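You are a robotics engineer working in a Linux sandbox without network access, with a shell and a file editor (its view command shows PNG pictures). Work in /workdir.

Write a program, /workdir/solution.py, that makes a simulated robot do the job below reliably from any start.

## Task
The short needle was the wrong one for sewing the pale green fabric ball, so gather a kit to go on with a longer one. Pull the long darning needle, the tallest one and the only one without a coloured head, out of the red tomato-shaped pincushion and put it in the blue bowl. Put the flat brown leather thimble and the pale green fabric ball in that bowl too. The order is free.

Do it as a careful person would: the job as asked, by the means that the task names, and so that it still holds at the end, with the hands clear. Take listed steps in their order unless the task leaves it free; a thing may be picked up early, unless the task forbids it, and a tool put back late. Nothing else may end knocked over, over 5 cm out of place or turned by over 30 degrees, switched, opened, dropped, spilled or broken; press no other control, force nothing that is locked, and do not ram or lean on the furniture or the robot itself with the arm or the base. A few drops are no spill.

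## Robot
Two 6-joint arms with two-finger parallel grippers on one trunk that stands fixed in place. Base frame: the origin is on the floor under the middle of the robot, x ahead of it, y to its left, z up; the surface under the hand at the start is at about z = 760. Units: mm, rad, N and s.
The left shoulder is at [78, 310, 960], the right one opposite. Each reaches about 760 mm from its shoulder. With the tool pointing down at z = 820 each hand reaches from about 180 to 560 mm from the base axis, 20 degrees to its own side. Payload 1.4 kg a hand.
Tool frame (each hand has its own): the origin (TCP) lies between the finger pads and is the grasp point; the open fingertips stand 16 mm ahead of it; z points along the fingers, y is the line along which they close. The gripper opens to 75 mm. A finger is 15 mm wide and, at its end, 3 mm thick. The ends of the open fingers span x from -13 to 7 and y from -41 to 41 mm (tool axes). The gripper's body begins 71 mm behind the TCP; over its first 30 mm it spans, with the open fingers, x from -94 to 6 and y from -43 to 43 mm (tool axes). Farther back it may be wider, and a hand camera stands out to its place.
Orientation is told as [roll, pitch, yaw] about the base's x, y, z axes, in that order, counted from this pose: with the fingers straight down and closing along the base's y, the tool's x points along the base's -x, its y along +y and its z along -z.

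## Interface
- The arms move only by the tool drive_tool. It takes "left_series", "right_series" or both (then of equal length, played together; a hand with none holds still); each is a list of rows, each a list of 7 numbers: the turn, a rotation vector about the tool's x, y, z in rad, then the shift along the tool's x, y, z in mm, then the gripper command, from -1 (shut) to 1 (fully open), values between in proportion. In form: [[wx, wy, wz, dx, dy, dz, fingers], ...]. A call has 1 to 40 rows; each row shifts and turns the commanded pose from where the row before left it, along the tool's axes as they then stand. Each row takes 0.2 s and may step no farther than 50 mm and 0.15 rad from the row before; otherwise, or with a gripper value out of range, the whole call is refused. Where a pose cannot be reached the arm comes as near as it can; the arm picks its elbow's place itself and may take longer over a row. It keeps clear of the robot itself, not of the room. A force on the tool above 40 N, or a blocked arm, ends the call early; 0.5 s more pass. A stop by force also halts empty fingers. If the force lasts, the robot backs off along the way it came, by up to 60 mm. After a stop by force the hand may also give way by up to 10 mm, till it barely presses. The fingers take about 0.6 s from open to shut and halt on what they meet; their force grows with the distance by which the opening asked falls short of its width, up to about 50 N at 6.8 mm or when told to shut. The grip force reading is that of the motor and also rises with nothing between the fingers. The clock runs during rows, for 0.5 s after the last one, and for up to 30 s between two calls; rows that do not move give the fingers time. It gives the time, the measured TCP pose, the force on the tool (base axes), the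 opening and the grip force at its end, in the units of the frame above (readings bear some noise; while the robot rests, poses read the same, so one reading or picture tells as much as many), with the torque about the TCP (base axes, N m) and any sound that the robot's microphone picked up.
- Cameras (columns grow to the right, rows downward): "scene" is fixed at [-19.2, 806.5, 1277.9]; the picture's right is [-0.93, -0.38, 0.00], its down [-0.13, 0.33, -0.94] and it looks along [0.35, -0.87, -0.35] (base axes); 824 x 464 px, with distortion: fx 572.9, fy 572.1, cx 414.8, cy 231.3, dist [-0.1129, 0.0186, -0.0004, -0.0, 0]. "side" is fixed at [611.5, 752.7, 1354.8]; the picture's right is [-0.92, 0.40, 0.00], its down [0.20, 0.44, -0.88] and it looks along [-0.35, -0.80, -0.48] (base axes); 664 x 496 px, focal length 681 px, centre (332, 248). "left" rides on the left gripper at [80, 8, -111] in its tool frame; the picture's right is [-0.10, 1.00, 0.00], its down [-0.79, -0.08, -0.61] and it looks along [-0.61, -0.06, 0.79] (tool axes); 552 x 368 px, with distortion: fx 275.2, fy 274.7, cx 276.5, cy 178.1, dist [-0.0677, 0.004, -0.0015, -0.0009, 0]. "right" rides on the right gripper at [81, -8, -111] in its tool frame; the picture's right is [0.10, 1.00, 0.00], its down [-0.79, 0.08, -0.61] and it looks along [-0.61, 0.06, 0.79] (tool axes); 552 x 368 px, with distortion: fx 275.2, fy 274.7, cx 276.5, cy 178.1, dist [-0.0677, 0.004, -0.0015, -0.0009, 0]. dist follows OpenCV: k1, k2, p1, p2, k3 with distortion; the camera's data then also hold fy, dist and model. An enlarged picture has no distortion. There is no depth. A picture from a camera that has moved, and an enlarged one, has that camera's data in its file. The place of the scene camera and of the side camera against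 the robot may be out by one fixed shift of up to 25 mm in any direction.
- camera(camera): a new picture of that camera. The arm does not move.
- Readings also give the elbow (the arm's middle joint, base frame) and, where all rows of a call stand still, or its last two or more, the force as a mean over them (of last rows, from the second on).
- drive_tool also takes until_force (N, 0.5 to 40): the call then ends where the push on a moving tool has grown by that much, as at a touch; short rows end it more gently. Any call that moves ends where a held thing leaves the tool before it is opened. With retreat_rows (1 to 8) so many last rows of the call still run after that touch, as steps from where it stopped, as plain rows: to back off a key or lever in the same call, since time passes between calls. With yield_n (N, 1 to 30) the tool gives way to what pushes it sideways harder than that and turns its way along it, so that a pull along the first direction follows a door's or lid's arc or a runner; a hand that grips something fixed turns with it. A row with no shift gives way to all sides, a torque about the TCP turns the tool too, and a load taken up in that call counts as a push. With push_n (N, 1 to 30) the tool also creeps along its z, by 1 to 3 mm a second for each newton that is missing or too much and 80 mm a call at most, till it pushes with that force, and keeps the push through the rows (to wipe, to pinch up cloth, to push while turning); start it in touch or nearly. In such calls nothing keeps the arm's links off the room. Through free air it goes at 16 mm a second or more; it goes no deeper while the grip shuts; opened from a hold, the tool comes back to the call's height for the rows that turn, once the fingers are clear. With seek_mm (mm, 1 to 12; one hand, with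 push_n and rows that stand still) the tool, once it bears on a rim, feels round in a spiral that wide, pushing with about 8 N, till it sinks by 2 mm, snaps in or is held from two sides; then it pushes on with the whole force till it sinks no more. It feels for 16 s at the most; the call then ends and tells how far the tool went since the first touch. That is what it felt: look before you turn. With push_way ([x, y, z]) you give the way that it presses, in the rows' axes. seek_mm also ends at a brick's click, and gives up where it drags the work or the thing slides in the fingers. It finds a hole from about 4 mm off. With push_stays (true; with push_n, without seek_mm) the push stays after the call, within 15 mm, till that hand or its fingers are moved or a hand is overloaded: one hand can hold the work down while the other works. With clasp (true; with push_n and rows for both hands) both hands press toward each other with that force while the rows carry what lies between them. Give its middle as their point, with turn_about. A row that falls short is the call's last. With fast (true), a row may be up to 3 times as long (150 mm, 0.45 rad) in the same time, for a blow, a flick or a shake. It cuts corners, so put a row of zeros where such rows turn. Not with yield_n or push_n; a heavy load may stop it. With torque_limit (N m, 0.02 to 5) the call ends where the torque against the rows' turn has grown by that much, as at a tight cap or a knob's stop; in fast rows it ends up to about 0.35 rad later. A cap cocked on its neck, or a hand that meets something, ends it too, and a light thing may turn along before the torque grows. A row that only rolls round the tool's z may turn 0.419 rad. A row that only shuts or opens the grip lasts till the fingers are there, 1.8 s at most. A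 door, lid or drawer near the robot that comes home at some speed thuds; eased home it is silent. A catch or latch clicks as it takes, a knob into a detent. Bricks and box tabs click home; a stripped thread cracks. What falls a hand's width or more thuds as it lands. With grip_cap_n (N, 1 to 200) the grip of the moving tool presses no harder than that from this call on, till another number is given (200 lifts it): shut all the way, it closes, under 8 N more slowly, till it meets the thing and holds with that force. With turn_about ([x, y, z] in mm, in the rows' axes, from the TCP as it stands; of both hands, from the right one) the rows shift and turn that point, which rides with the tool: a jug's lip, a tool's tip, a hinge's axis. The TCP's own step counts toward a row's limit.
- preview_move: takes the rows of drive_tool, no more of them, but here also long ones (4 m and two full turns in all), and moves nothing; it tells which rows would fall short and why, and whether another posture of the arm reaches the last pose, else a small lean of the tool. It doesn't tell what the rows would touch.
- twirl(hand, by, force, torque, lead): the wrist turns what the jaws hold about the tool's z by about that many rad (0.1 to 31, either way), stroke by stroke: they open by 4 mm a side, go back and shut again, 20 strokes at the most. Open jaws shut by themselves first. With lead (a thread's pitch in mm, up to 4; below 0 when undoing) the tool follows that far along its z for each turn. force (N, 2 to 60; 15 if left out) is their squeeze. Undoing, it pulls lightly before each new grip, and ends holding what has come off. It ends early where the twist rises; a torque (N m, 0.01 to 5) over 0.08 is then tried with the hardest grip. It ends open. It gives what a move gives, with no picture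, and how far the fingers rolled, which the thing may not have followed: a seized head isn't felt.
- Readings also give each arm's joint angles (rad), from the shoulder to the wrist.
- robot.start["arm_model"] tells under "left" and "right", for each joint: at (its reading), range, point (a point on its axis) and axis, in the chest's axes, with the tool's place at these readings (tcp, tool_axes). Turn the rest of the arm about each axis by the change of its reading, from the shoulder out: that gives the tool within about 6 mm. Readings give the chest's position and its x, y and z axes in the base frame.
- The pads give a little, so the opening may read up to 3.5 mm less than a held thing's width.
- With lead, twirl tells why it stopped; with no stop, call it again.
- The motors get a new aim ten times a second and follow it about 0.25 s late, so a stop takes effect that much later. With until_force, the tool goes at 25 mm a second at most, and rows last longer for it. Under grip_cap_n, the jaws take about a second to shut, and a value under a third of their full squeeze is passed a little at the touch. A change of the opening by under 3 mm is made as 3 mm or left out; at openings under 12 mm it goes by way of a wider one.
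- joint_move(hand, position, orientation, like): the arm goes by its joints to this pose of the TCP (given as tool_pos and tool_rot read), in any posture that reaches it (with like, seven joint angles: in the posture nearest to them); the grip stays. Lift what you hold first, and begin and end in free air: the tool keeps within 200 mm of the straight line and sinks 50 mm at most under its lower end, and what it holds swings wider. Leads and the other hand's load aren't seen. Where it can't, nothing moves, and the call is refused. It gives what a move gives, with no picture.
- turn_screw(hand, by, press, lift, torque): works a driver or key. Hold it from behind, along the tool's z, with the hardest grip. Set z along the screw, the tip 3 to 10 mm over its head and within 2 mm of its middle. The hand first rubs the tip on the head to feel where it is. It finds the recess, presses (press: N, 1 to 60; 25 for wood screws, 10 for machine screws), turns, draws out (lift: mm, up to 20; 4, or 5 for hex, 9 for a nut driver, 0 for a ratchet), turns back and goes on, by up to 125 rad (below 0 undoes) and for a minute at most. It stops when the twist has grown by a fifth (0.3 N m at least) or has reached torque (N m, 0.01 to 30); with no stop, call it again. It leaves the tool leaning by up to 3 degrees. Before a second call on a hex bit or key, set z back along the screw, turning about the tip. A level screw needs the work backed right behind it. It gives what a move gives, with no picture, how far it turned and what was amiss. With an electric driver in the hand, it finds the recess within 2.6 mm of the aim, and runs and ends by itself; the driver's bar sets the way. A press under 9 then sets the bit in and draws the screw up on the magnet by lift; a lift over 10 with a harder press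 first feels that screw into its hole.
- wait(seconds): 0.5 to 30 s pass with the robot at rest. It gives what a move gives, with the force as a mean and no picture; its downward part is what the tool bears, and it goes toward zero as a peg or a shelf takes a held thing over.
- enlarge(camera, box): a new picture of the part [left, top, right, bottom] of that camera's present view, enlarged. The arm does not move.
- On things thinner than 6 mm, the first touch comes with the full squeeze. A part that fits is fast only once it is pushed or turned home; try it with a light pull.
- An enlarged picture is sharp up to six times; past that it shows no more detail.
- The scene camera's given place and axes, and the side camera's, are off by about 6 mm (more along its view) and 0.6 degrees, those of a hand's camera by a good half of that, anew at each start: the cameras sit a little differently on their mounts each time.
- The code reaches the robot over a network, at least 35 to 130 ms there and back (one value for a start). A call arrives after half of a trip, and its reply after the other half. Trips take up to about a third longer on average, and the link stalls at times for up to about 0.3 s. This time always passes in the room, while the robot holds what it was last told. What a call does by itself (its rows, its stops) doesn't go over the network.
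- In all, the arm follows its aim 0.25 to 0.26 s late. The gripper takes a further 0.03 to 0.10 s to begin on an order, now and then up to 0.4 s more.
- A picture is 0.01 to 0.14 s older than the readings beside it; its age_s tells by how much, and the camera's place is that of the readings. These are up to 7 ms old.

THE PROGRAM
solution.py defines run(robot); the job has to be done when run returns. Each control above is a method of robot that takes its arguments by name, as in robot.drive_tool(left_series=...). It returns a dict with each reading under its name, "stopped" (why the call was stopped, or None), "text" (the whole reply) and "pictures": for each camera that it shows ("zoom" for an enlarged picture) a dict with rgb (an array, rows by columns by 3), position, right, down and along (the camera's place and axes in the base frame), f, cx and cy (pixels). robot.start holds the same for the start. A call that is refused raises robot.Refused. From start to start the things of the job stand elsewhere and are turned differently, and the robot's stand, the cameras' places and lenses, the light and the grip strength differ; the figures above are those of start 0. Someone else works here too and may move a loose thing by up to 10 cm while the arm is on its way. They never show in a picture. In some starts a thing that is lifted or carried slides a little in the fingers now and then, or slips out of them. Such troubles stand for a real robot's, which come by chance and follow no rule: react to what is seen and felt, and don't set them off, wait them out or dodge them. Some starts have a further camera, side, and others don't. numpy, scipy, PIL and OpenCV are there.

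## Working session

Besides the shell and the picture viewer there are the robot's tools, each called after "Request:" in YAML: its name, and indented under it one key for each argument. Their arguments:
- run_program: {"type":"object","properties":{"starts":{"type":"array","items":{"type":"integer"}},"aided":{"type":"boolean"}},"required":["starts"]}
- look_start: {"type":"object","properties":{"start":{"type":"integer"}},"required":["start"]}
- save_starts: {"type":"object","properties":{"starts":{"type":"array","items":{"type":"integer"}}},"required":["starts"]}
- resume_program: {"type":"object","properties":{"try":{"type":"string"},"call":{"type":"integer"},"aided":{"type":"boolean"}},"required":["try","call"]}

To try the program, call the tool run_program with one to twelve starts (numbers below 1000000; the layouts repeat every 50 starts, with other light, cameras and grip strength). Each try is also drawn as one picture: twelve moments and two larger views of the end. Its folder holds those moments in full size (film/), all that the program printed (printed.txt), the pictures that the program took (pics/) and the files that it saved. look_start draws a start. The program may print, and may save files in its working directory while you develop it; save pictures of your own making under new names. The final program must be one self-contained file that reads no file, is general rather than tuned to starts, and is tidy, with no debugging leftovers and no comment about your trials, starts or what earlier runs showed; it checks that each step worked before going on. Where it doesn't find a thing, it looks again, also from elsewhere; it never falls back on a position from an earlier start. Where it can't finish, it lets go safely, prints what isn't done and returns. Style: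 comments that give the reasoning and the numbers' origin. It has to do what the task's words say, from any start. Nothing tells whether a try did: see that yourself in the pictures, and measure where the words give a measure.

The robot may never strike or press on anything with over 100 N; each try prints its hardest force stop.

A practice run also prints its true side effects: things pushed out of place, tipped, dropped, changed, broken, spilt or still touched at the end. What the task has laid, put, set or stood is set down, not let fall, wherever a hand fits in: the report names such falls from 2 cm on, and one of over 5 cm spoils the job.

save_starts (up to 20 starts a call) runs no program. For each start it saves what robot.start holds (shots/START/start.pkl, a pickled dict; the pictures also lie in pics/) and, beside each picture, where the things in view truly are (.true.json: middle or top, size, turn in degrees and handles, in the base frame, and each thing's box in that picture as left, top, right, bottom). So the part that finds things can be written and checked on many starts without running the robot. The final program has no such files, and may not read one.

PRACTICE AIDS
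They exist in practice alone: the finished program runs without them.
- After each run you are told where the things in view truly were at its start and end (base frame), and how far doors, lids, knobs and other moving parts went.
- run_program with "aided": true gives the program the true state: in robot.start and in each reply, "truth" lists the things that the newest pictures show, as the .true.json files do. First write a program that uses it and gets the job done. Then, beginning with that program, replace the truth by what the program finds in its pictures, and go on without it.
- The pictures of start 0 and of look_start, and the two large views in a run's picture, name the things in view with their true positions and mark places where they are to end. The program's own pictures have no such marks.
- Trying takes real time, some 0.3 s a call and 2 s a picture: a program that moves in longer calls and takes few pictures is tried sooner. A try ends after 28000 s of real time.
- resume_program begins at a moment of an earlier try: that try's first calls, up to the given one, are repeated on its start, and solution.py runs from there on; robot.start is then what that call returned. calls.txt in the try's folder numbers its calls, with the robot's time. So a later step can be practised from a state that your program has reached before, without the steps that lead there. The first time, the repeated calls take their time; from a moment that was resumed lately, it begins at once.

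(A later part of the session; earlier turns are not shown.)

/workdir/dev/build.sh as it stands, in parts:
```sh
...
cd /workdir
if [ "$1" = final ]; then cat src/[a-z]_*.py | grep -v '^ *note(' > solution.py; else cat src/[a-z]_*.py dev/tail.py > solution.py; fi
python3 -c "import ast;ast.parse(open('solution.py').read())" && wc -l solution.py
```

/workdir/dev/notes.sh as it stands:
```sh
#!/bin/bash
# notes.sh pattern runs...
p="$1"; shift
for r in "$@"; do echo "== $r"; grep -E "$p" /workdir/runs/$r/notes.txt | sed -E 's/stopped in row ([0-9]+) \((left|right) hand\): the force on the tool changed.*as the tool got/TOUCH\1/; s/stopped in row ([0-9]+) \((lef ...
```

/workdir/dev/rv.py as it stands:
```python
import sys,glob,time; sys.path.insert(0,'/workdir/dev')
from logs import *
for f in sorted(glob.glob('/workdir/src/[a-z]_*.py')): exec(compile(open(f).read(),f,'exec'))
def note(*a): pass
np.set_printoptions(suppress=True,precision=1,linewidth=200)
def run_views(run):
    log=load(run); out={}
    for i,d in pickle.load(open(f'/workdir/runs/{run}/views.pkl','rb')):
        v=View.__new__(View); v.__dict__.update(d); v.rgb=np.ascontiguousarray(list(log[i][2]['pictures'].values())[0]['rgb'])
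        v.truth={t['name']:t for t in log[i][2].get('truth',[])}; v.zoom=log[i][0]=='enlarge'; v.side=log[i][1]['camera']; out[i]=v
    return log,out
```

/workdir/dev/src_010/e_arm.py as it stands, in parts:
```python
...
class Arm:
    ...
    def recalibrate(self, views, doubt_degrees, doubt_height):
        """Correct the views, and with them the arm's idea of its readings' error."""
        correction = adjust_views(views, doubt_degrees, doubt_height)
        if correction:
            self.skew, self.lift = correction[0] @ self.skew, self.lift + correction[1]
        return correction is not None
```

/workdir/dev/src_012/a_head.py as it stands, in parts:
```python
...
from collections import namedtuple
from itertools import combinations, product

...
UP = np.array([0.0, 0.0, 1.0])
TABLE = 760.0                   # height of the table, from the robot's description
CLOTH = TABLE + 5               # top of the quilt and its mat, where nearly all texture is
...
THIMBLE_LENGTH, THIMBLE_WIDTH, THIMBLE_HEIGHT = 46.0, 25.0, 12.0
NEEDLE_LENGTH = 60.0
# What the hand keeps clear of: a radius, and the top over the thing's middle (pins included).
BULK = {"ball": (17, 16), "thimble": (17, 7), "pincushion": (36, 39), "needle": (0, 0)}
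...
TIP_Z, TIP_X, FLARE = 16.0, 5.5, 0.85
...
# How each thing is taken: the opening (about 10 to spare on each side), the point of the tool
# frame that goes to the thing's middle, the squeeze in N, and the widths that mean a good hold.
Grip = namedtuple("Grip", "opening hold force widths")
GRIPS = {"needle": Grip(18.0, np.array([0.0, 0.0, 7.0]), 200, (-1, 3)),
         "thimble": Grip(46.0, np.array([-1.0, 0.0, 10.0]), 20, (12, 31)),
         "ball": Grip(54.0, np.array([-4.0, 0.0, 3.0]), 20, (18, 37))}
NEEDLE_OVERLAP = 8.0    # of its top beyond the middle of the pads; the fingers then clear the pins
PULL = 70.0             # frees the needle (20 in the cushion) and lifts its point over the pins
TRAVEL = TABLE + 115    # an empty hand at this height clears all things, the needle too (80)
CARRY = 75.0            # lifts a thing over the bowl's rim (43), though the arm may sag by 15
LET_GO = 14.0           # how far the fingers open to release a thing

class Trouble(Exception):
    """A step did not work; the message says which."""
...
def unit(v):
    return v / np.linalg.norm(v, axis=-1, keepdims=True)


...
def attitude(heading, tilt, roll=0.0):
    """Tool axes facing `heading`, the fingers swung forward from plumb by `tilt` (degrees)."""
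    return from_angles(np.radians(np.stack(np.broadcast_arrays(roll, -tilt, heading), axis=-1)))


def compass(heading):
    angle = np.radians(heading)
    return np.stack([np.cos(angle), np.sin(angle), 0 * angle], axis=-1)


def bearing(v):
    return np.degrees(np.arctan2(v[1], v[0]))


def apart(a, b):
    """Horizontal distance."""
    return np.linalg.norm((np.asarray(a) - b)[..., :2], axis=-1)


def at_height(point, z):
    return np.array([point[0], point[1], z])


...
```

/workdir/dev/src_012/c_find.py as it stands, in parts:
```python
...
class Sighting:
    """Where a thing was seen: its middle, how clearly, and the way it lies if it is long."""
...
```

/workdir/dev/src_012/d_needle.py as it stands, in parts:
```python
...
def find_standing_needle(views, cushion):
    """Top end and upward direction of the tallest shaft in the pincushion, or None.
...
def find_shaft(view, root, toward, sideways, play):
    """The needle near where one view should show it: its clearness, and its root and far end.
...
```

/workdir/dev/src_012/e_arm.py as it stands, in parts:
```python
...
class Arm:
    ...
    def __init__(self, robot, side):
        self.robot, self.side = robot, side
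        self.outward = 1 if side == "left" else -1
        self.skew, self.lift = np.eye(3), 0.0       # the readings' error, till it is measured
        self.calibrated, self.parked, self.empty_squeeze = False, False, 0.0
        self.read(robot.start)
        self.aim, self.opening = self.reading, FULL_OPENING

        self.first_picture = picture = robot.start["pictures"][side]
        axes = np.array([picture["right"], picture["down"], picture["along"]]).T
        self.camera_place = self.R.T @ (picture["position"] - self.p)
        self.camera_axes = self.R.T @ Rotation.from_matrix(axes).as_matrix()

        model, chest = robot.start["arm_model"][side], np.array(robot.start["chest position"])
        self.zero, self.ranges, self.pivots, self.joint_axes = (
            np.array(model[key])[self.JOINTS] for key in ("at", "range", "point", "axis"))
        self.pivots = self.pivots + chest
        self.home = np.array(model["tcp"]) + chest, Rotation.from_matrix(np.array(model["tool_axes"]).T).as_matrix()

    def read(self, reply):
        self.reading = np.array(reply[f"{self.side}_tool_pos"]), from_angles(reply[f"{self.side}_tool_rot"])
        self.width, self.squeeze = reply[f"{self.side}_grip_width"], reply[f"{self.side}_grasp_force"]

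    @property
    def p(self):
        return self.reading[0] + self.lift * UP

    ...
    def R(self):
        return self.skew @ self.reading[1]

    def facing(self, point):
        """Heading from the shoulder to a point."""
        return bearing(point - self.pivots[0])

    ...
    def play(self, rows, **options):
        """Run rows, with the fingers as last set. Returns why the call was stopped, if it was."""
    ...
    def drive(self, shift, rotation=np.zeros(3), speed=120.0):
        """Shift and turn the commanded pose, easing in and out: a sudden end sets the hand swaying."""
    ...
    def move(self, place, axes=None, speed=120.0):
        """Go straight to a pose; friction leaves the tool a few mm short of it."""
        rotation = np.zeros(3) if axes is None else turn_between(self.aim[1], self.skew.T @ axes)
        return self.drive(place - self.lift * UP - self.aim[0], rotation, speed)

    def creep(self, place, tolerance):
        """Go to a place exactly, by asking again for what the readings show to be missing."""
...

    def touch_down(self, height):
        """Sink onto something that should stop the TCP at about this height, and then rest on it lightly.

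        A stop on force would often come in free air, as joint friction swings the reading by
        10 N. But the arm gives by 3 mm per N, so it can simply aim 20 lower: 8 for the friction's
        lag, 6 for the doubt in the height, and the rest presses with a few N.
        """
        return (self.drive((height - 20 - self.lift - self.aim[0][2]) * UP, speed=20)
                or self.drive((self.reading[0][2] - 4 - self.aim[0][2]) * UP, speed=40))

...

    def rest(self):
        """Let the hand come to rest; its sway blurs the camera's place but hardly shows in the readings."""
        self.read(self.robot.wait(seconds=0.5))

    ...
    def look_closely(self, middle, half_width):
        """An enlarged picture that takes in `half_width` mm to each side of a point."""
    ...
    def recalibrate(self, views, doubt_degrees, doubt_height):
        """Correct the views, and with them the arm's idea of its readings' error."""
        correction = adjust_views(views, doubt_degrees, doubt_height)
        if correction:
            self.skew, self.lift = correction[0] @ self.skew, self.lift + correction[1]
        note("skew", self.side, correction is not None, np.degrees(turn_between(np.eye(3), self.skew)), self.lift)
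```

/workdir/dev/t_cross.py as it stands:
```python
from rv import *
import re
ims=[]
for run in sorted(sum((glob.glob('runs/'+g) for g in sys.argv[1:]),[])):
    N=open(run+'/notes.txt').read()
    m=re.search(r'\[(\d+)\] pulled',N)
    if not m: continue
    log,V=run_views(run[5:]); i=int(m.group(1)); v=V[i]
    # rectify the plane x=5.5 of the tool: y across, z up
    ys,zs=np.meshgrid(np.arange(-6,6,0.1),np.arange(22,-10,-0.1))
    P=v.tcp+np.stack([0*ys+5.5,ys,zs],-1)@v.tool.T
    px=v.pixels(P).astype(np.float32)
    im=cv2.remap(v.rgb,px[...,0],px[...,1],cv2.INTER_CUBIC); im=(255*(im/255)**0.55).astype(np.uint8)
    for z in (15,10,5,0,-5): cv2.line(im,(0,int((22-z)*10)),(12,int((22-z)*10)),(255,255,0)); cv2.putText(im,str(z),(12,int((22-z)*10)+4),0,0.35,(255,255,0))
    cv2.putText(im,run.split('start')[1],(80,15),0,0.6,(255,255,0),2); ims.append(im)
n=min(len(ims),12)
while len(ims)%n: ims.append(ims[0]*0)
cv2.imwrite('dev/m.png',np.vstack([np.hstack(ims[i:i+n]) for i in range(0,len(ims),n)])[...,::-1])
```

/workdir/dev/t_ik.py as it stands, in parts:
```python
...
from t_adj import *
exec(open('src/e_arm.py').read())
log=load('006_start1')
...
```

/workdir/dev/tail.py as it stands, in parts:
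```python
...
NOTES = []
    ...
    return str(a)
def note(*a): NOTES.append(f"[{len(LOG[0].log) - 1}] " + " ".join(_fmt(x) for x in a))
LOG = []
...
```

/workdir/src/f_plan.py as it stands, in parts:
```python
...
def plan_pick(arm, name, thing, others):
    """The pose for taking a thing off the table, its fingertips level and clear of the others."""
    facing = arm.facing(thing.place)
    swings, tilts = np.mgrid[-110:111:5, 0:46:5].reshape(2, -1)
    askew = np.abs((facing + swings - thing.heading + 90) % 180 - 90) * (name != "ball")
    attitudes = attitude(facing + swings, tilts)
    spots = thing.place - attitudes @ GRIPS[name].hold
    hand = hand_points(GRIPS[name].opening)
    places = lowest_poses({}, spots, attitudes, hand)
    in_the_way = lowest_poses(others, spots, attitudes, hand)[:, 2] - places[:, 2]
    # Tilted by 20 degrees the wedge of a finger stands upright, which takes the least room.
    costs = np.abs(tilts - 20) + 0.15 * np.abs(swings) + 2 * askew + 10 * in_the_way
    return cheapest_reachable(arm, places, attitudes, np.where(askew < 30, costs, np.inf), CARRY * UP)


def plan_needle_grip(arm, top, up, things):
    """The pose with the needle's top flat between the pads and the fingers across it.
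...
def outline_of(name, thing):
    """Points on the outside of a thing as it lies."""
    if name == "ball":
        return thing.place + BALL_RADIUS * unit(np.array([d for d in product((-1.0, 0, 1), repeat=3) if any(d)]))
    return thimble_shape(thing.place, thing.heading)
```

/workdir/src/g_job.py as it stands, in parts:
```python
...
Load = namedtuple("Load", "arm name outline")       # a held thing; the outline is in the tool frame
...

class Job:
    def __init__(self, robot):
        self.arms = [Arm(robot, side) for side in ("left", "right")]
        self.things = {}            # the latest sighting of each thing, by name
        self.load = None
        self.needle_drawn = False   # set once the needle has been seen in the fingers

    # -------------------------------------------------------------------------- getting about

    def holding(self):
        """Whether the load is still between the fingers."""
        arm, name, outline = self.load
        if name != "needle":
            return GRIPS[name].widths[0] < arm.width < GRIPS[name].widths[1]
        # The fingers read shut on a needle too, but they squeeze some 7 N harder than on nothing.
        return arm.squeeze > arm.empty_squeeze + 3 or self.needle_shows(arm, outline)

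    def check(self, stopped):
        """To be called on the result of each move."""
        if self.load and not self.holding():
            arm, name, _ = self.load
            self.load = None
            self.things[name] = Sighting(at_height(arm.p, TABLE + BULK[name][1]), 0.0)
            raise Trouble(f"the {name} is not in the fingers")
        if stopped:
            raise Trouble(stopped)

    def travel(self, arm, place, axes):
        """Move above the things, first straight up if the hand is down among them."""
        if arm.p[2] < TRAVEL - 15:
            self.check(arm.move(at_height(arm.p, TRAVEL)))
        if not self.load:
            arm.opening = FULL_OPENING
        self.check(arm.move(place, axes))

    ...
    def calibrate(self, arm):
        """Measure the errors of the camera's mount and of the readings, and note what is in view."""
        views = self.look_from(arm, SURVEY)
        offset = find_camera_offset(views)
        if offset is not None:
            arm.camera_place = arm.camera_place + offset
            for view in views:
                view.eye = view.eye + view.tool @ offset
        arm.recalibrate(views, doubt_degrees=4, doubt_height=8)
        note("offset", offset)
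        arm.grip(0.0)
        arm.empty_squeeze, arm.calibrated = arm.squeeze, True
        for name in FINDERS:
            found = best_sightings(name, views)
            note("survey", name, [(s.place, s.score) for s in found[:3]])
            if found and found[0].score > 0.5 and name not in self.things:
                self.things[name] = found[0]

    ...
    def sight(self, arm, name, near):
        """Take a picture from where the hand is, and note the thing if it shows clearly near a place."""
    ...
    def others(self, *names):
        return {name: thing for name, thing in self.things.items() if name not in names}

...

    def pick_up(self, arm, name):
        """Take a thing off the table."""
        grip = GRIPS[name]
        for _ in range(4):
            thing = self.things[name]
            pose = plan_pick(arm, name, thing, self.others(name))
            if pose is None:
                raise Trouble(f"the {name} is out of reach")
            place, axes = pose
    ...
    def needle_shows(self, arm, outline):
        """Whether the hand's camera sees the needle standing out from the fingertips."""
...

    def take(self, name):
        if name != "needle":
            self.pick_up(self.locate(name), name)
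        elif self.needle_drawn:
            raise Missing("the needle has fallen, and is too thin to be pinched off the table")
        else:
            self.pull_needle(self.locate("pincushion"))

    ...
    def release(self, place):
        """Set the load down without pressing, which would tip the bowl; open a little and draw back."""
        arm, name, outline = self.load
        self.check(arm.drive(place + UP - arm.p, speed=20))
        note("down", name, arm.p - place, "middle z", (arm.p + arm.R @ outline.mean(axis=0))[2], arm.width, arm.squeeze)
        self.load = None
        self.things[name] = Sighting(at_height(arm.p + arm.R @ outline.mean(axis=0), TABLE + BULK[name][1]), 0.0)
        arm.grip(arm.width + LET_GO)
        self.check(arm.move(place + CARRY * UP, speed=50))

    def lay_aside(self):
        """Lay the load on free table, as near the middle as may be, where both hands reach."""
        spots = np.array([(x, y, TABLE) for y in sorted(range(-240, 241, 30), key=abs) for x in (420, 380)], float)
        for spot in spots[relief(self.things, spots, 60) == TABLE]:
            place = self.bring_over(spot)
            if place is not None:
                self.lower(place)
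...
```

View /workdir/dev/m.png

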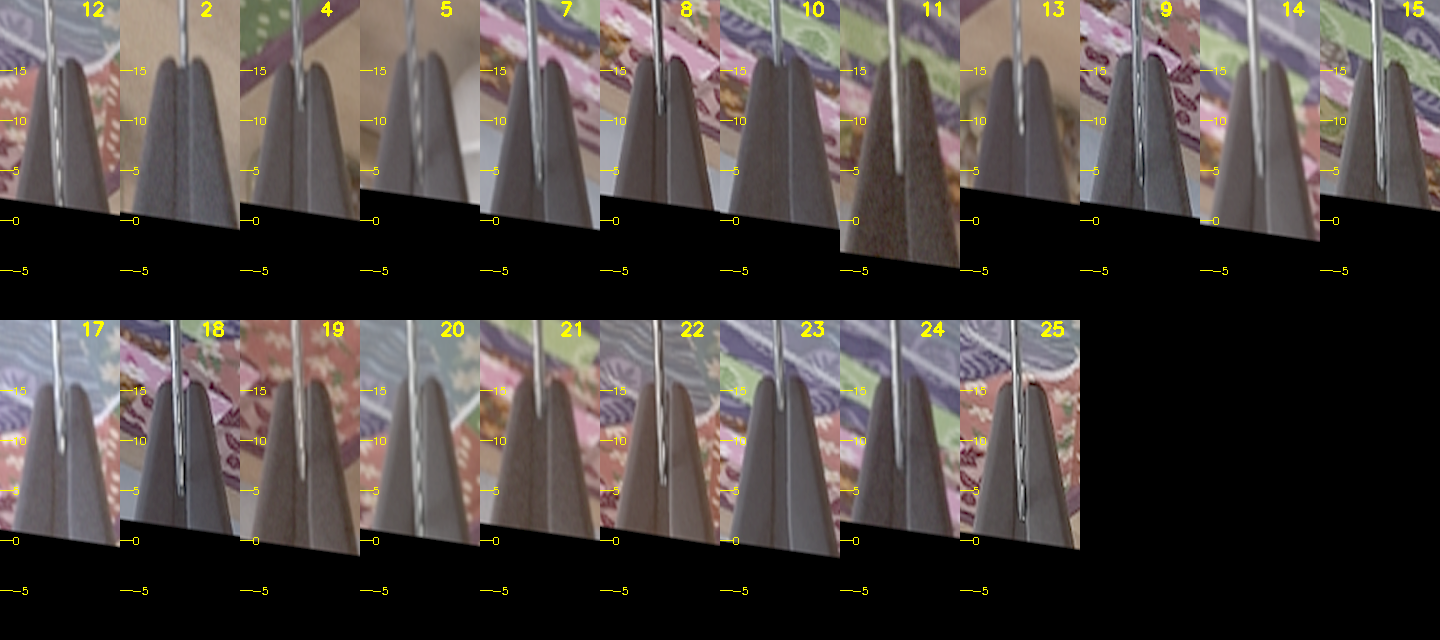

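```bash
cd /workdir && cp -r src dev/src_018 && python3 - <<'EOF'
import re
def sub(path, old, new, count=1):
    s=open(path).read(); assert s.count(old)>=1, (path, old); open(path,'w').write(s.replace(old,new) if count==0 else s.replace(old,new,count))
A,E,G='src/a_head.py','src/e_arm.py','src/g_job.py'
sub(A,'NEEDLE_LENGTH = 60.0\n','NEEDLE_LENGTH, NEEDLE_TOP = 60.0, TABLE + 80        # its top as it stands in the pincushion\n')
sub(A,'''# frame that goes to the thing's middle, the squeeze in N, and the widths that mean a good hold.
Grip = namedtuple("Grip", "opening hold force widths")
GRIPS = {"needle": Grip(18.0, np.array([0.0, 0.0, 7.0]), 200, (-1, 3)),
         "thimble": Grip(46.0, np.array([-1.0, 0.0, 10.0]), 20, (12, 31)),
         "ball": Grip(54.0, np.array([-4.0, 0.0, 3.0]), 20, (18, 37))}
''','''# frame that goes to the thing's middle, and the widths that mean a good hold.
Grip = namedtuple("Grip", "opening hold widths")
GRIPS = {"needle": Grip(18.0, np.array([0.0, 0.0, 5.0]), (-1, 3)),
         "thimble": Grip(46.0, np.array([-1.0, 0.0, 10.0]), (12, 31)),
         "ball": Grip(54.0, np.array([-4.0, 0.0, 3.0]), (18, 37))}
SQUEEZE = 20            # N; ample for things of a few grams, and easy on leather and cloth
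''')
sub(E,'self.calibrated, self.parked, self.empty_squeeze = False, False, 0.0','self.calibrated = self.parked = False')
sub(E,'''        self.width, self.squeeze = reply[f"{self.side}_grip_width"], reply[f"{self.side}_grasp_force"]
''','''        self.width = reply[f"{self.side}_grip_width"]
        note("~", setattr(self, "squeeze", reply[f"{self.side}_grasp_force"]))
''')
s=open(E).read()
a=s.index('    def touch_down'); b=s.index('    def rest(self)')
s=s[:a]+'''    def touch_down(self, lowest):
        """Sink till the fingers stand on something, or the TCP is at this height; rest there lightly.

        A stop on force would often come in free air, as joint friction swings the reading by
        10 N. But the arm gives by 3 mm per N, so a touch shows in the tool's staying behind:
        by more than the friction's lag (up to 10 mm), and by most of the last step.
        """
        while self.p[2] > lowest:
            before = self.p[2]
            stopped = self.drive(-8 * UP, speed=20)
            note("step", before - self.p[2], self.reading[0][2] - self.aim[0][2])
            if stopped:
                return stopped
            if self.reading[0][2] - self.aim[0][2] > 13 and before - self.p[2] < 4:
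                break
        return self.drive((self.reading[0][2] - 4 - self.aim[0][2]) * UP, speed=40)

    def grip(self, opening, force=SQUEEZE):
        self.opening = opening
        return self.play(np.zeros((4, 6)), grip_cap_n=force)

'''+s[b:]
s=s.replace('''        """Correct the views, and with them the arm's idea of its readings' error."""''','''        """Correct the views, and with them the arm's idea of its readings' error; returns whether it could."""''')
s=s.rstrip('\n')+'\n        return correction is not None\n\n'
open(E,'w').write(s)

sub(G,'''        self.needle_drawn = False   # set once the needle has been seen in the fingers
''','''        self.needle_drawn = False   # set once the needle has been seen in the fingers
        # One camera hardly tells how far off the needle is, so each miss is followed by
        # a try deeper or shallower; the pads take an error of about 10 either way.
        self.needle_depths = cycle((0, 9, -9))
''')
sub(A,'from itertools import combinations, product','from itertools import combinations, cycle, product')
s=open(G).read()
a=s.index('    def holding'); b=s.index('    def travel')
s=s[:a]+'''    def check(self, stopped):
        """To be called on the result of each move: is the load still there, and did the move end well?"""
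        if self.load:
            arm, name, outline = self.load
            held = GRIPS[name].widths[0] < arm.width < GRIPS[name].widths[1]
            # The fingers read shut on the needle. But a move stops where a load leaves, so look then.
            if not held or (name == "needle" and stopped and not needle_shows(arm, outline)):
                self.load = None
                self.things[name] = Sighting(at_height(arm.p, TABLE + BULK[name][1]), 0.0)
                raise Trouble(f"the {name} is not in the fingers")
        if stopped:
            raise Trouble(stopped)

'''+s[b:]
s=s.replace('''        arm.grip(0.0)
        arm.empty_squeeze, arm.calibrated = arm.squeeze, True
''','''        arm.calibrated = True
''')
a=s.index('    def pick_up'); b=s.index('    def take(self')
s=s[:a]+'''    def aim_at(self, arm, name):
        """Bring the hand over a thing on the table, turned to take it; returns the place to go down to."""
        for _ in range(4):
            thing = self.things[name]
            pose = plan_pick(arm, name, thing, self.others(name))
            if pose is None:
                raise Trouble(f"the {name} is out of reach")
            place, axes = pose
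            self.travel(arm, at_height(place, TRAVEL), axes)
            self.check(arm.move(place + CARRY * UP, speed=60))
            # Seen with the hand already turned, most of the readings' error drops out of the aim.
            seen = self.sight(arm, name, thing.place)
            if seen is None:
                raise Trouble(f"the {name} is no longer where it was")
            if seen.whole and apart(seen.place, thing.place) < 15 and askew(seen.heading, thing.heading) < 15:
                return place + seen.place - thing.place
        raise Trouble(f"the pictures disagree on where the {name} lies")

    def pick_up(self, arm, name):
        """Take a thing off the table."""
        for _ in range(3):
            place = self.aim_at(arm, name)
            arm.opening = GRIPS[name].opening
            self.check(arm.move(place + 35 * UP, speed=50) or arm.creep(place + HEIGHT_DOUBT * UP, 2.5)
                       or arm.touch_down(place[2] - HEIGHT_DOUBT))
            note("touch", name, arm.p - place)
            # The table gives a truer height than the pictures. A wrong height has also put the
            # aim out, by three quarters as much, so after a large correction aim again.
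            error = np.clip(place[2] - arm.p[2], -HEIGHT_DOUBT, HEIGHT_DOUBT)
            arm.lift += error
            if abs(error) < 7:
                break
        else:
            raise Trouble(f"the fingers did not get down beside the {name}")
        arm.grip(0.0)
        note("grip", name, arm.width, arm.squeeze, arm.p - place)
        self.load = Load(arm, name, (outline_of(name, self.things.pop(name)) - place) @ arm.R)
        self.check(arm.move(arm.p + CARRY * UP, speed=50))

    def measure_needle(self, arm):
        """The standing needle's top and direction, from enlarged pictures taken 50 mm apart."""
        cushion = self.things["pincushion"].place
        heading = arm.facing(cushion)
        middle, views = at_height(cushion, TRAVEL + 10) - 20 * compass(heading), []
        for aside in (50, 0, -50):
            self.travel(arm, middle + aside * compass(heading + 90), attitude(heading, 30))
            views.append(arm.look_closely(cushion + 30 * UP, 70))
        levelled = arm.recalibrate(views, doubt_degrees=2, doubt_height=6)
        needle = find_standing_needle(views, cushion)
        if needle is None:
            raise Trouble("the pictures show no needle in the pincushion")
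        top, up = needle
        note("needle", top, up)
        # All distances are as wrong as the steps between the pictures, by up to 8 %.
        # The needle's height over the cloth is the better yardstick, unless it has been moved.
        scale = (NEEDLE_TOP - CLOTH) / (top[2] - CLOTH)
        if levelled and abs(scale - 1) < 0.12:
            top = views[1].eye + scale * (top - views[1].eye)
            arm.lift += NEEDLE_TOP - top[2]
            top = at_height(top, NEEDLE_TOP)
        note("scaled", top, arm.lift)
        return top, up

    def pull_needle(self, arm):
        """Take the needle by its top and draw it out along its own line."""
        top, up = self.measure_needle(arm)
        pose = plan_needle_grip(arm, top, up, self.others("pincushion"))
        if pose is None:
            raise Trouble("the needle is out of reach")
        place, axes = pose
        self.travel(arm, place + 55 * up, axes)
        arm.opening = GRIPS["needle"].opening
        self.check(arm.move(place + 28 * up, speed=30))
        # One more look, now from the side and with the hand turned as it will grip.
        view = arm.look_closely(top - 5 * up, 45)
        clearness, end = find_shaft(view, top - 28 * up, top - 4 * up, view.axes[:, 0], play=10)
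        note("shaft", clearness, (end - top) @ axes, "tilt", np.degrees(np.arccos(-axes[2, 2])), bearing(axes[:, 2]))
        if clearness < 0.5 or np.linalg.norm(end - top) > 14:
            raise Trouble("the needle is no longer where it was")
        end = end + next(self.needle_depths) * unit(end - view.eye)
        place = place + end - top
        self.check(arm.drive(place + 8 * up - arm.p, speed=30) or arm.creep(place, 1.2))
        note("at needle", (arm.p - place) @ axes)
        arm.grip(0.0)
        note("squeeze", arm.squeeze)
        outline = (end - np.linspace(0, NEEDLE_LENGTH, 7)[:, None] * up - arm.p) @ arm.R * [1, 0, 1]
        stopped = arm.drive((PULL + 10) * up, speed=25)         # 10 go into turning the friction round
        if stopped or not needle_shows(arm, outline):
            arm.grip(GRIPS["needle"].opening)
            raise Trouble(stopped or "the needle did not come with the fingers")
        self.load, self.needle_drawn = Load(arm, "needle", outline), True
        note("pulled", (arm.p - place - PULL * up) @ axes, arm.squeeze)

'''+s[b:]
s=s.replace('''        arm.grip(arm.width + LET_GO)
        self.check(arm.move(place + CARRY * UP, speed=50))
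''','''        arm.grip(arm.width + LET_GO)
        # The needle sinks into the soft pads and may stay in one; a light pinch frees it.
        for _ in range(3):
            if name != "needle" or not needle_shows(arm, outline, (-LET_GO / 2, LET_GO / 2)):
                break
            arm.grip(0.0, force=5)
            arm.grip(LET_GO)
        self.check(arm.move(place + CARRY * UP, speed=50))
''')
s=s.replace('''class Job:
''','''def needle_shows(arm, outline, asides=(0,)):
    """Whether the needle stands out from the fingertips, at one of these distances from their middle."""
    needle = arm.p + outline @ arm.R.T
    root, point = needle[np.abs(outline[:, 0] - TIP_X - 3).argmin()], needle[-1]
    view = arm.look_closely((root + point) / 2, 45)
    roots = root + np.outer(asides, arm.R[:, 1])
    clearness = [find_shaft(view, start, start + 0.7 * (point - root), arm.R[:, 1], play=3)[0] for start in roots]
    note("in hand", clearness)
    return max(clearness) > 0.5


class Job:
''')
open(G,'w').write(s)
sub(A,'''LET_GO = 14.0 ''','''HEIGHT_DOUBT = 18.0     # of the hand's height as the pictures give it: 5 % of their distance
LET_GO = 14.0 ''')
sub(A,'''def apart(a, b):''','''def askew(a, b):
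    """Angle between two lines with these headings."""
    return np.abs((a - b + 90) % 180 - 90)


def apart(a, b):''')
sub('src/f_plan.py','''    askew = np.abs((facing + swings - thing.heading + 90) % 180 - 90) * (name != "ball")''','''    skews = askew(facing + swings, thing.heading) * (name != "ball")''')
sub('src/f_plan.py','2 * askew +','2 * skews +'); sub('src/f_plan.py','np.where(askew < 30','np.where(skews < 30')
sub('dev/tail.py','def note(*a): NOTES','def note(*a): a[0] == "~" or NOTES')
EOF
dev/build.sh dev; python3 -m pyflakes solution.py 2>&1 | head
```

```text
1333 solution.py
python3.13: No module named pyflakes
```

Request:
run_program:
  starts: [16,20,25,9,12,21]
  aided: true

```text
start 16: the program ran to its end; ended at 186 s after 125 calls; force stops 0; side effects: none; picture: runs/021_start16/film.png
truly, at the start (base frame, mm): long darning needle middle [533.0, 169.0, 811.0], turned -124.0 degrees; scrap bowl middle [443.0, 0.0, 782.0], turned 88.0 degrees; leather thimble middle [369.0, -204.0, 766.0], turned 172.0 degrees; fabric ball middle [380.0, -130.0, 775.0], turned -90.0 degrees; pot of finished beads middle [630.0, 465.0, 790.0], turned 10.0 degrees; finished fabric bead middle [630.0, 465.0, 777.0], turned -90.0 degrees; finished fabric bead middle [630.0, 493.0, 777.0], turned -90.0 degrees; finished fabric bead middle [655.0, 451.0, 777.0], turned -90.0 degrees; finished fabric bead middle [655.0, 479.0, 777.0], turned -90.0 degrees; bail of the pot of finished beads middle [680.0, 474.0, 822.0], turned to -0.0 degrees (shut 0.0, open 165.0); pincushion middle [520.0, 150.0, 782.0], turned 90.0 degrees
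truly, at the end (base frame, mm): long darning needle middle [443.0, -4.0, 767.0], turned -134.0 degrees; scrap bowl middle [443.0, 0.0, 782.0], turned 88.0 degrees; leather thimble middle [434.0, 6.0, 774.0], turned -180.0 degrees; fabric ball middle [471.0, 0.0, 787.0], turned -137.0 degrees; glass-headed pin middle [499.0, 146.0, 804.0], turned 31.0 degrees; pincushion middle [517.0, 156.0, 782.0], turned 91.0 degrees; glass-headed pin middle [513.0, 133.0, 802.0], turned 82.0 degrees; glass-headed pin middle [540.0, 159.0, 802.0], turned -175.0 degrees; glass-headed pin middle [530.0, 142.0, 804.0], turned 134.0 degrees
truly, parts that move: bail of the pot of finished beads turns from 0 (shut) to 165 (open) degrees: -0 at the start, -0 to -0 on the way, -0 at the end; sewing box lid turns from 0 (shut) to 93 (open) degrees: -0 at the start, -0 to -0 on the way, -0 at the end
All three things are in the bowl.

start 20: the program ran to its end; ended at 253 s after 167 calls; force stops 0; side effects: none; picture: runs/021_start20/film.png
truly, at the start (base frame, mm): scrap bowl middle [364.0, 32.0, 782.0], turned -166.0 degrees; leather thimble middle [443.0, -231.0, 766.0], turned -128.0 degrees; fabric ball middle [380.0, -130.0, 775.0], turned -90.0 degrees; finished fabric bead middle [605.0, 479.0, 777.0], turned -90.0 degrees; pot of finished beads middle [630.0, 465.0, 790.0], turned 10.0 degrees; finished fabric bead middle [630.0, 436.0, 777.0], turned -90.0 degrees; finished fabric bead middle [630.0, 465.0, 777.0], turned -90.0 degrees; finished fabric bead middle [630.0, 493.0, 777.0], turned -90.0 degrees; pincushion middle [520.0, 150.0, 782.0], turned 90.0 degrees; finished fabric bead middle [655.0, 450.0, 777.0], turned -90.0 degrees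; finished fabric bead middle [655.0, 479.0, 777.0], turned -90.0 degrees; bail of the pot of finished beads middle [680.0, 474.0, 822.0], turned to -0.0 degrees (shut 0.0, open 165.0); sewing box lid middle [691.0, -281.0, 813.0], turned to -0.0 degrees (shut 0.0, open 93.0)
truly, at the end (base frame, mm): long darning needle middle [361.0, 29.0, 767.0], turned -131.0 degrees; scrap bowl middle [365.0, 32.0, 782.0], turned -165.0 degrees; leather thimble middle [363.0, 27.0, 771.0], turned -132.0 degrees; fabric ball middle [388.0, 51.0, 789.0], turned -88.0 degrees; glass-headed pin middle [493.0, 164.0, 802.0], turned -17.0 degrees; glass-headed pin middle [508.0, 176.0, 804.0], turned -68.0 degrees; glass-headed pin middle [498.0, 146.0, 804.0], turned 35.0 degrees; glass-headed pin middle [538.0, 161.0, 802.0], turned -171.0 degrees; pincushion middle [516.0, 157.0, 782.0], turned 95.0 degrees; glass-headed pin middle [514.0, 134.0, 802.0], turned 86.0 degrees; glass-headed pin middle [530.0, 143.0, 804.0], turned 137.0 degrees; finished fabric bead middle [605.0, 479.0, 777.0], turned -90.0 degrees; pot of finished beads middle [630.0, 465.0, 790.0], turned 10.0 degrees
truly, parts that move: bail of the pot of finished beads turns from 0 (shut) to 165 (open) degrees: -0 at the start, -0 to -0 on the way, -0 at the end; sewing box lid turns from 0 (shut) to 93 (open) degrees: -0 at the start, -0 to -0 on the way, -0 at the end; second drawer of the notions chest slides from 0 (shut) to 140 (open) mm: 0 at the start, 0 to 0 on the way, 0 at the end; third drawer of the notions chest slides from 0 (shut) to 140 (open) mm: 0 at the start, 0 to 0 on the way, 0 at the end; top drawer of the notions chest slides from 0 (shut) to 140 (open) mm: 0 at the start, 0 to 0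 on the way, 0 at the end; bottom drawer of the notions chest slides from 0 (shut) to 140 (open) mm: 0 at the start, 0 to 0 on the way, 0 at the end
thimble, attempt 1: the thimble is not in the fingers
All three things are in the bowl.

start 25: the program ran to its end; ended at 193 s after 126 calls; force stops 0; side effects: long darning needle was let fall 4 cm into its place; picture: runs/021_start25/film.png
truly, at the start (base frame, mm): scrap bowl middle [393.0, 75.0, 782.0], turned 71.0 degrees; leather thimble middle [416.0, -75.0, 766.0], turned -173.0 degrees; fabric ball middle [380.0, -130.0, 775.0], turned -90.0 degrees; finished fabric bead middle [605.0, 451.0, 777.0], turned -90.0 degrees; finished fabric bead middle [605.0, 479.0, 777.0], turned -90.0 degrees; pincushion middle [520.0, 150.0, 782.0], turned 90.0 degrees; pot of finished beads middle [630.0, 465.0, 790.0], turned 10.0 degrees; finished fabric bead middle [630.0, 465.0, 777.0], turned -90.0 degrees; finished fabric bead middle [630.0, 436.0, 777.0], turned -90.0 degrees; finished fabric bead middle [630.0, 493.0, 777.0], turned -90.0 degrees
truly, at the end (base frame, mm): long darning needle middle [392.0, 66.0, 767.0], turned -163.0 degrees; scrap bowl middle [393.0, 75.0, 782.0], turned 71.0 degrees; leather thimble middle [391.0, 65.0, 774.0], turned -175.0 degrees; fabric ball middle [404.0, 93.0, 783.0], turned -115.0 degrees; glass-headed pin middle [496.0, 162.0, 802.0], turned -14.0 degrees; glass-headed pin middle [510.0, 175.0, 804.0], turned -65.0 degrees; glass-headed pin middle [502.0, 144.0, 804.0], turned 38.0 degrees; finished fabric bead middle [605.0, 451.0, 777.0], turned -90.0 degrees; glass-headed pin middle [541.0, 161.0, 802.0], turned -168.0 degrees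; pincushion middle [519.0, 156.0, 782.0], turned 98.0 degrees; finished fabric bead middle [605.0, 479.0, 777.0], turned -90.0 degrees; glass-headed pin middle [518.0, 133.0, 802.0], turned 89.0 degrees; glass-headed pin middle [534.0, 144.0, 804.0], turned 141.0 degrees; pot of finished beads middle [630.0, 465.0, 790.0], turned 10.0 degrees; finished fabric bead middle [630.0, 465.0, 777.0], turned -90.0 degrees; finished fabric bead middle [630.0, 493.0, 777.0], turned -90.0 degrees
truly, parts that move: sewing box lid turns from 0 (shut) to 93 (open) degrees: -0 at the start, -0 to -0 on the way, -0 at the end
All three things are in the bowl.

start 9: the program ran to its end; ended at 180 s after 125 calls; force stops 0; side effects: none; picture: runs/021_start9/film.png
truly, at the start (base frame, mm): scrap bowl middle [367.0, 63.0, 782.0], turned 70.0 degrees; leather thimble middle [445.0, -80.0, 766.0], turned 73.0 degrees; fabric ball middle [380.0, -80.0, 775.0], turned -90.0 degrees; pincushion middle [520.0, 200.0, 782.0], turned 90.0 degrees
truly, at the end (base frame, mm): long darning needle middle [366.0, 59.0, 767.0], turned -152.0 degrees; scrap bowl middle [371.0, 64.0, 782.0], turned 70.0 degrees; leather thimble middle [365.0, 67.0, 774.0], turned 81.0 degrees; fabric ball middle [389.0, 65.0, 783.0], turned -111.0 degrees; glass-headed pin middle [492.0, 212.0, 802.0], turned -16.0 degrees; glass-headed pin middle [507.0, 224.0, 804.0], turned -68.0 degrees; glass-headed pin middle [498.0, 194.0, 804.0], turned 35.0 degrees; glass-headed pin middle [513.0, 182.0, 802.0], turned 87.0 degrees; pincushion middle [515.0, 205.0, 782.0], turned 95.0 degrees; glass-headed pin middle [538.0, 209.0, 802.0], turned -170.0 degrees; glass-headed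 pin middle [530.0, 192.0, 804.0], turned 138.0 degrees; pot of finished beads middle [630.0, 515.0, 790.0], turned 10.0 degrees; thread spool middle [618.0, -590.0, 797.0], turned -90.0 degrees
truly, parts that move: sewing box lid turns from 0 (shut) to 93 (open) degrees: -0 at the start, -0 to -0 on the way, -0 at the end
All three things are in the bowl.

start 12: the program ran to its end; ended at 218 s after 145 calls; force stops 0; side effects: none; picture: runs/021_start12/film.png
truly, at the start (base frame, mm): scrap bowl middle [529.0, 4.0, 782.0], turned -171.0 degrees; leather thimble middle [509.0, -293.0, 766.0], turned -79.0 degrees; fabric ball middle [430.0, -130.0, 775.0], turned -90.0 degrees
truly, at the end (base frame, mm): long darning needle middle [539.0, 5.0, 767.0], turned -115.0 degrees; scrap bowl middle [529.0, 4.0, 782.0], turned -171.0 degrees; leather thimble middle [547.0, 15.0, 777.0], turned 28.0 degrees; fabric ball middle [515.0, -8.0, 784.0], turned -61.0 degrees; glass-headed pin middle [543.0, 162.0, 802.0], turned -17.0 degrees; glass-headed pin middle [558.0, 174.0, 804.0], turned -69.0 degrees; glass-headed pin middle [548.0, 144.0, 804.0], turned 34.0 degrees; pincushion middle [566.0, 155.0, 782.0], turned 94.0 degrees; glass-headed pin middle [563.0, 132.0, 802.0], turned 85.0 degrees; glass-headed pin middle [589.0, 158.0, 802.0], turned -172.0 degrees; glass-headed pin middle [580.0, 141.0, 804.0], turned 137.0 degrees
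truly, parts that move: sewing box lid turns from 0 (shut) to 93 (open) degrees: -0 at the start, -0 to -0 on the way, -0 at the end; second drawer of the notions chest slides from 0 (shut) to 140 (open) mm: 0 at the start, 0 to 0 on the way, 0 at the end; top drawer of the notions chest slides from 0 (shut) to 140 (open) mm: 0 at the start, 0 to 0 on the way, 0 at the end; third drawer of the notions chest slides from 0 (shut) to 140 (open) mm: 0 at the start, 0 to 0 on the way, 0 at the end; lid of the recipe box turns from 0 (shut) to 110 (open) degrees: -0 at the start, -0 to -0 on the way, -0 at the end; bottom drawer of the notions chest slides from 0 (shut) to 140 (open) mm: 0 at the start, 0 to 0 on the way, 0 at the end
All three things are in the bowl.

start 21: the program ran to its end; ended at 248 s after 159 calls; force stops 0; side effects: none; picture: runs/021_start21/film.png
truly, at the start (base frame, mm): long darning needle middle [533.0, 119.0, 811.0], turned -124.0 degrees; scrap bowl middle [359.0, -30.0, 782.0], turned 22.0 degrees; leather thimble middle [450.0, -314.0, 766.0], turned 60.0 degrees; fabric ball middle [380.0, -180.0, 775.0], turned -90.0 degrees; finished fabric bead middle [605.0, 429.0, 777.0], turned -90.0 degrees; pot of finished beads middle [630.0, 415.0, 790.0], turned 10.0 degrees; finished fabric bead middle [630.0, 415.0, 777.0], turned -90.0 degrees; finished fabric bead middle [630.0, 443.0, 777.0], turned -90.0 degrees; finished fabric bead middle [630.0, 386.0, 777.0], turned -90.0 degrees; sewing box lid middle [691.0, -331.0, 813.0], turned to -0.0 degrees (shut 0.0, open 93.0); finished fabric bead middle [655.0, 429.0, 777.0], turned -90.0 degrees; finished fabric bead middle [655.0, 400.0, 777.0],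 turned -90.0 degrees; bail of the pot of finished beads middle [680.0, 424.0, 822.0], turned to -0.0 degrees (shut 0.0, open 165.0); pincushion middle [520.0, 100.0, 782.0], turned 90.0 degrees; sewing box middle [692.0, -331.0, 785.0], turned -91.0 degrees; stray fabric scrap middle [684.0, -59.0, 766.0], its own corners [[678.0, -45.0, 766.0], [677.0, -67.0, 766.0], [689.0, -68.0, 766.0], [690.0, -57.0, 766.0]], 100% lying open
truly, at the end (base frame, mm): long darning needle middle [371.0, -39.0, 767.0], turned -120.0 degrees; scrap bowl middle [360.0, -28.0, 782.0], turned 21.0 degrees; leather thimble middle [371.0, -24.0, 771.0], turned 70.0 degrees; fabric ball middle [338.0, -35.0, 783.0], turned -88.0 degrees; finished fabric bead middle [605.0, 429.0, 777.0], turned -90.0 degrees; pot of finished beads middle [630.0, 415.0, 790.0], turned 10.0 degrees; finished fabric bead middle [630.0, 415.0, 777.0], turned -90.0 degrees; glass-headed pin middle [496.0, 95.0, 804.0], turned 30.0 degrees; finished fabric bead middle [630.0, 443.0, 777.0], turned -90.0 degrees; pincushion middle [514.0, 105.0, 782.0], turned 89.0 degrees; glass-headed pin middle [510.0, 82.0, 802.0], turned 81.0 degrees; bail of the pot of finished beads middle [680.0, 424.0, 822.0], turned to -0.0 degrees (shut 0.0, open 165.0); glass-headed pin middle [528.0, 90.0, 804.0], turned 132.0 degrees
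truly, parts that move: sewing box lid turns from 0 (shut) to 93 (open) degrees: -0 at the start, -0 to -0 on the way, -0 at the end; bail of the pot of finished beads turns from 0 (shut) to 165 (open) degrees: -0 at the start, -0 to -0 on the way, -0 at the end; second drawer of the notions chest slides from 0 (shut) to 140 (open) mm: 0 at the start, 0 to 0 on the way, 0 at the end; top drawer of the notions chest slides from 0 (shut) to 140 (open) mm: 0 at the start, 0 to 0 on the way, 0 at the end; third drawer of the notions chest slides from 0 (shut) to 140 (open) mm: 0 at the start, 0 to 0 on the way, 0 at the end; bottom drawer of the notions chest slides from 0 (shut) to 140 (open) mm: 0 at the start, 0 to 0 on the way, 0 at the end; lid of the recipe box turns from 0 (shut) to 110 (open) degrees: -0 at the start, -0 to -0 on the way, -0 at the end; bail of the small aluminium pot turns from 0 (shut) to 165 (open) degrees: -0 at the start, -0 to -0 on the way, -0 at the end
thimble, attempt 1: the thimble is not in the fingers
thimble, attempt 2: the thimble is not in the fingers
All three things are in the bowl.
```

```bash
cd /workdir && dev/notes.sh 'needle|scaled|shaft|squeeze|in hand|step|touch|grip|!!|TROUBLE|down|sound' 021_start25 021_start20 021_start21; dev/notes.sh '\] needle|scaled|shaft|squeeze|in hand|touch|down|!!' 021_start16 021_start9 021_start12; python3 dev/t_cross.py '021*'
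```

```text
== 021_start25
[22] needle [545.8 172.3 845. ] [0.2 0.3 0.9]
[22] scaled [535.9 174.1 840. ] -8.05
[26] shaft 0.98 [ 0.2 -1.7 -0. ] tilt 44.01 14.20
[28] at needle [0.4 0.3 0.5]
[29] squeeze 0.30
[32] in hand (0.97)
[36] set down needle [ 17.3  12.1 -10.8] axes z [-0.1 -0.1 -1. ] x [-0.8 -0.6  0.2]
[41] down needle [ 0.9 -0.   1.2] middle z 781.22 0.00 48.90
[44] in hand (0.04 0.08)
[51] lying needle 0.85 [389.6  66.4 767.5] 11.66 5
[71] step 7.60 5.48
[72] step 8.70 4.78
[73] step 1.70 11.08
[74] step 0.40 18.68
[75] touch thimble [-0.2  0.  -0.6]
[76] grip thimble 18.50 16.50 [-0.   0.3  0.1]
[80] set down thimble [ -7.8  -0.4 -19.1] axes z [ 0.3  0.  -0.9] x [-0.9  0.  -0.3]
[85] down thimble [0.6 0.9 3.8] middle z 776.70 18.50 16.00
[103] step 7.60 4.60
[104] step 8.70 3.90
[105] step 3.60 8.30
[106] step 0.30 16.00
[107] touch ball [0.8 0.1 0.1]
[108] grip ball 25.50 15.40 [ 0.4  2.7 -0.6]
[112] set down ball [ 7.1  8.6 -9.8] axes z [ 0.5  0.4 -0.8] x [-0.7 -0.4 -0.6]
[117] down ball [1.4 1.6 3.1] middle z 796.65 24.50 16.70
== 021_start20
[22] needle [547.4 170.8 845. ] [0.2 0.3 0.9]
[22] scaled [537.5 172.5 840. ] -7.67
[26] shaft 0.93 [-1.2 -0.9 -0.7] tilt 44.06 14.17
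[28] at needle [ 0.3 -0.  -0.4]
[29] squeeze 28.10
[32] in hand (0.84)
[36] set down needle [ 14.7  14.  -10.7] axes z [-0.  -0.2 -1. ] x [-0.8 -0.6  0.2]
[41] down needle [ 0.4 -0.9  1.3] middle z 781.46 0.00 26.30
[44] in hand (0.04 0.32)
[51] lying needle 0.80 [356.3  20.5 767.5] 49.98 4
[71] step 5.90 7.30
[72] step 0.80 14.50
[73] touch thimble [ 0.8 -0.5 11.8]
[81] step 8.10 6.30
[82] step 8.50 5.80
[83] step 4.40 9.40
[84] step 1.10 16.30
[85] touch thimble [ 0.2  0.2 -0.3]
[86] grip thimble 18.50 18.40 [ 1.6  0.7 -0.7]
[88] !! stopped in row 13 (right hand): the held thing left the tool; the commanded ()
[88] TROUBLE thimble the thimble is not in the fingers
[109] step 8.60 4.00
[110] step 8.00 4.00
[111] step 1.20 10.80
[112] step 1.10 17.70
[113] touch thimble [1.1 1.4 1.6]
[114] grip thimble 18.50 18.70 [ 1.5  1.  -0.6]
[121] set down thimble [ -5.2  -5.7 -19.2] axes z [ 0.2  0.3 -0.9] x [-0.6 -0.7 -0.3]
[126] down thimble [-0.3 -0.1  1.3] middle z 774.21 18.50 18.20
[144] step 6.70 4.90
[145] step 9.80 3.10
[146] step 1.90 9.20
[147] step 0.90 16.30
[148] touch ball [ 0.4 -0.8 -0.7]
[149] grip ball 24.80 17.00 [ 1.2 -0.4 -0.3]
[153] set down ball [ 8.5  7.4 -9.6] axes z [ 0.3  0.2 -0.9] x [-0.5 -0.8 -0.4]
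[158] down ball [2.5 3.6 5. ] middle z 797.00 24.80 17.20
== 021_start21
[22] needle [541.3 130.9 839.5] [0.2 0.3 0.9]
[22] scaled [542.3 130.7 840. ] 4.43
[26] shaft 0.97 [-0.4 -0.5 -0.3] tilt 42.69 20.87
[29] at needle [ 1.1 -0.1  0.3]
[30] squeeze 35.00
[33] in hand (0.72)
[37] set down needle [ 14.7  13.9 -11.3] axes z [-0.1 -0.1 -1. ] x [-0.7 -0.7  0.2]
[42] down needle [-0.3 -1.4  5.4] middle z 785.70 0.00 34.50
[45] in hand (0.04 0.03)
[52] lying needle 0.85 [371.2 -29.8 767.5] 45.30 5
[72] step 7.30 5.08
[73] step 5.10 7.98
[74] step 0.80 15.18
[75] touch thimble [ 0.6 -0.5  5.4]
[76] grip thimble 18.90 17.90 [ 0.6  0.2 -0.1]
[77] !! stopped in row 5 (right hand): the held thing left the tool; the commanded  ()
[77] TROUBLE thimble the thimble is not in the fingers
[79] sound (thud)
[88] step 7.90 5.30
[89] step 6.50 6.80
[90] step 2.80 12.00
[91] step 0.70 19.30
[92] touch thimble [ 0.9 -0.3 -0.7]
[93] grip thimble 18.90 17.40 [ 1.   0.4 -0.4]
[94] !! stopped in row 7 (right hand): the held thing left the tool; the commanded  ()
[94] TROUBLE thimble the thimble is not in the fingers
[105] step 6.90 6.60
[106] step 8.80 5.80
[107] step 3.40 10.40
[108] step 1.00 17.40
[109] touch thimble [ 1.9 -0.2  0.4]
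[110] grip thimble 18.50 17.10 [ 1.5 -0.2 -0.9]
[114] set down thimble [ -1.1  -0.2 -19.6] axes z [ 0.2  0.3 -0.9] x [-0.6 -0.7 -0.3]
[119] down thimble [-0.7 -0.1  4.6] middle z 777.03 18.50 16.40
[137] step 7.90 4.80
[138] step 6.90 5.90
[139] step 1.00 12.90
[140] step 1.00 19.90
[141] touch ball [1.1 0.6 2. ]
[142] grip ball 24.40 16.10 [ 2.5  0.5 -0.5]
[146] set down ball [-20.2  -1.4  -8.2] axes z [ 0.2 -0.  -1. ] x [-0.9 -0.4 -0.2]
[151] down ball [0.1 1.2 0.8] middle z 793.39 24.40 17.00
== 021_start16
[22] needle [535.4 183.9 837.5] [0.2 0.3 0.9]
[22] scaled [540.6 183.  840. ] 10.07
[26] shaft 0.95 [ 3.4 -3.2  1.8] tilt 44.66 3.57
[29] squeeze 6.20
[32] in hand (0.88)
[36] set down needle [19.9 12.8 -7.8] axes z [ 0.2 -0.2 -1. ] x [-0.8 -0.6 -0. ]
[41] down needle [ 1.1 -0.5  3. ] middle z 784.16 0.50 6.50
[44] in hand (0.00 0.32)
[74] touch thimble [-0.3 -0.2  2.2]
[79] set down thimble [ -7.7   1.1 -18.9] axes z [ 0.3 -0.  -0.9] x [-0.9  0.  -0.3]
[84] down thimble [-0.1  0.2  1.8] middle z 774.98 18.70 16.10
[106] touch ball [0.6 0.9 0.1]
[111] set down ball [ 11.3  -0.6 -10.2] axes z [ 0.3  0.1 -0.9] x [-0.9 -0.1 -0.3]
[116] down ball [1.8 1.6 4.2] middle z 795.61 24.50 15.70
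== 021_start9
[22] needle [544.6 225.8 843.5] [0.2 0.3 0.9]
[22] scaled [537.  226.4 840. ] -4.92
[26] shaft 0.96 [ 0.9 -0.5  0.5] tilt 44.68 9.47
[29] squeeze 6.30
[32] in hand (0.91)
[36] set down needle [ 17.4  10.8 -10.3] axes z [-0.1 -0.1 -1. ] x [-0.8 -0.5  0.2]
[41] down needle [0.2 0.2 0.9] middle z 780.97 0.50 5.20
[44] in hand (0.02 0.04)
[74] touch thimble [ 0.6 -0.1  3.3]
[79] set down thimble [  0.7  -0.8 -19.5] axes z [ 0.   0.3 -0.9] x [-0.  -0.9 -0.3]
[84] down thimble [0.2 1.2 1.8] middle z 774.33 18.80 15.70
[106] touch ball [ 0.9 -0.1 -0.6]
[111] set down ball [ 12.1  -3.1 -10.7] axes z [ 0.3  0.5 -0.8] x [-0.8 -0.4 -0.5]
[116] down ball [-0.7 -0.3  0.2] middle z 792.06 24.50 17.10
== 021_start12
[22] needle [598.4 171.5 844.5] [0.2 0.3 0.9]
[22] scaled [589.7 173.1 840. ] -9.72
[26] shaft 0.95 [-1.3  0.6 -0.7] tilt 42.97 16.51
[29] squeeze 41.00
[32] in hand (0.98)
[36] set down needle [12.  19.8 -5.6] axes z [ 0.3 -0.1 -1. ] x [-0.4 -0.9 -0. ]
[41] down needle [-0.1 -0.5  1.7] middle z 785.01 0.00 41.30
[44] in hand (0.04 0.96)
[48] in hand (0.04 0.97)
[52] in hand (0.04 0.98)
[83] touch thimble [-0.2  0.2  4.6]
[99] set down thimble [  3.9   3.4 -16.6] axes z [ 0.4  0.3 -0.9] x [-0.7 -0.5 -0.5]
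[104] down thimble [2.3 1.8 6.8] middle z 781.11 18.40 17.10
[126] touch ball [ 0.6 -0.6  1.4]
[131] set down ball [-15.2 -14.5 -16.2] axes z [ 0.6  0.3 -0.8] x [-0.6 -0.5 -0.6]
[136] down ball [ 3.7  3.3 10.7] middle z 797.96 23.60 15.90
```

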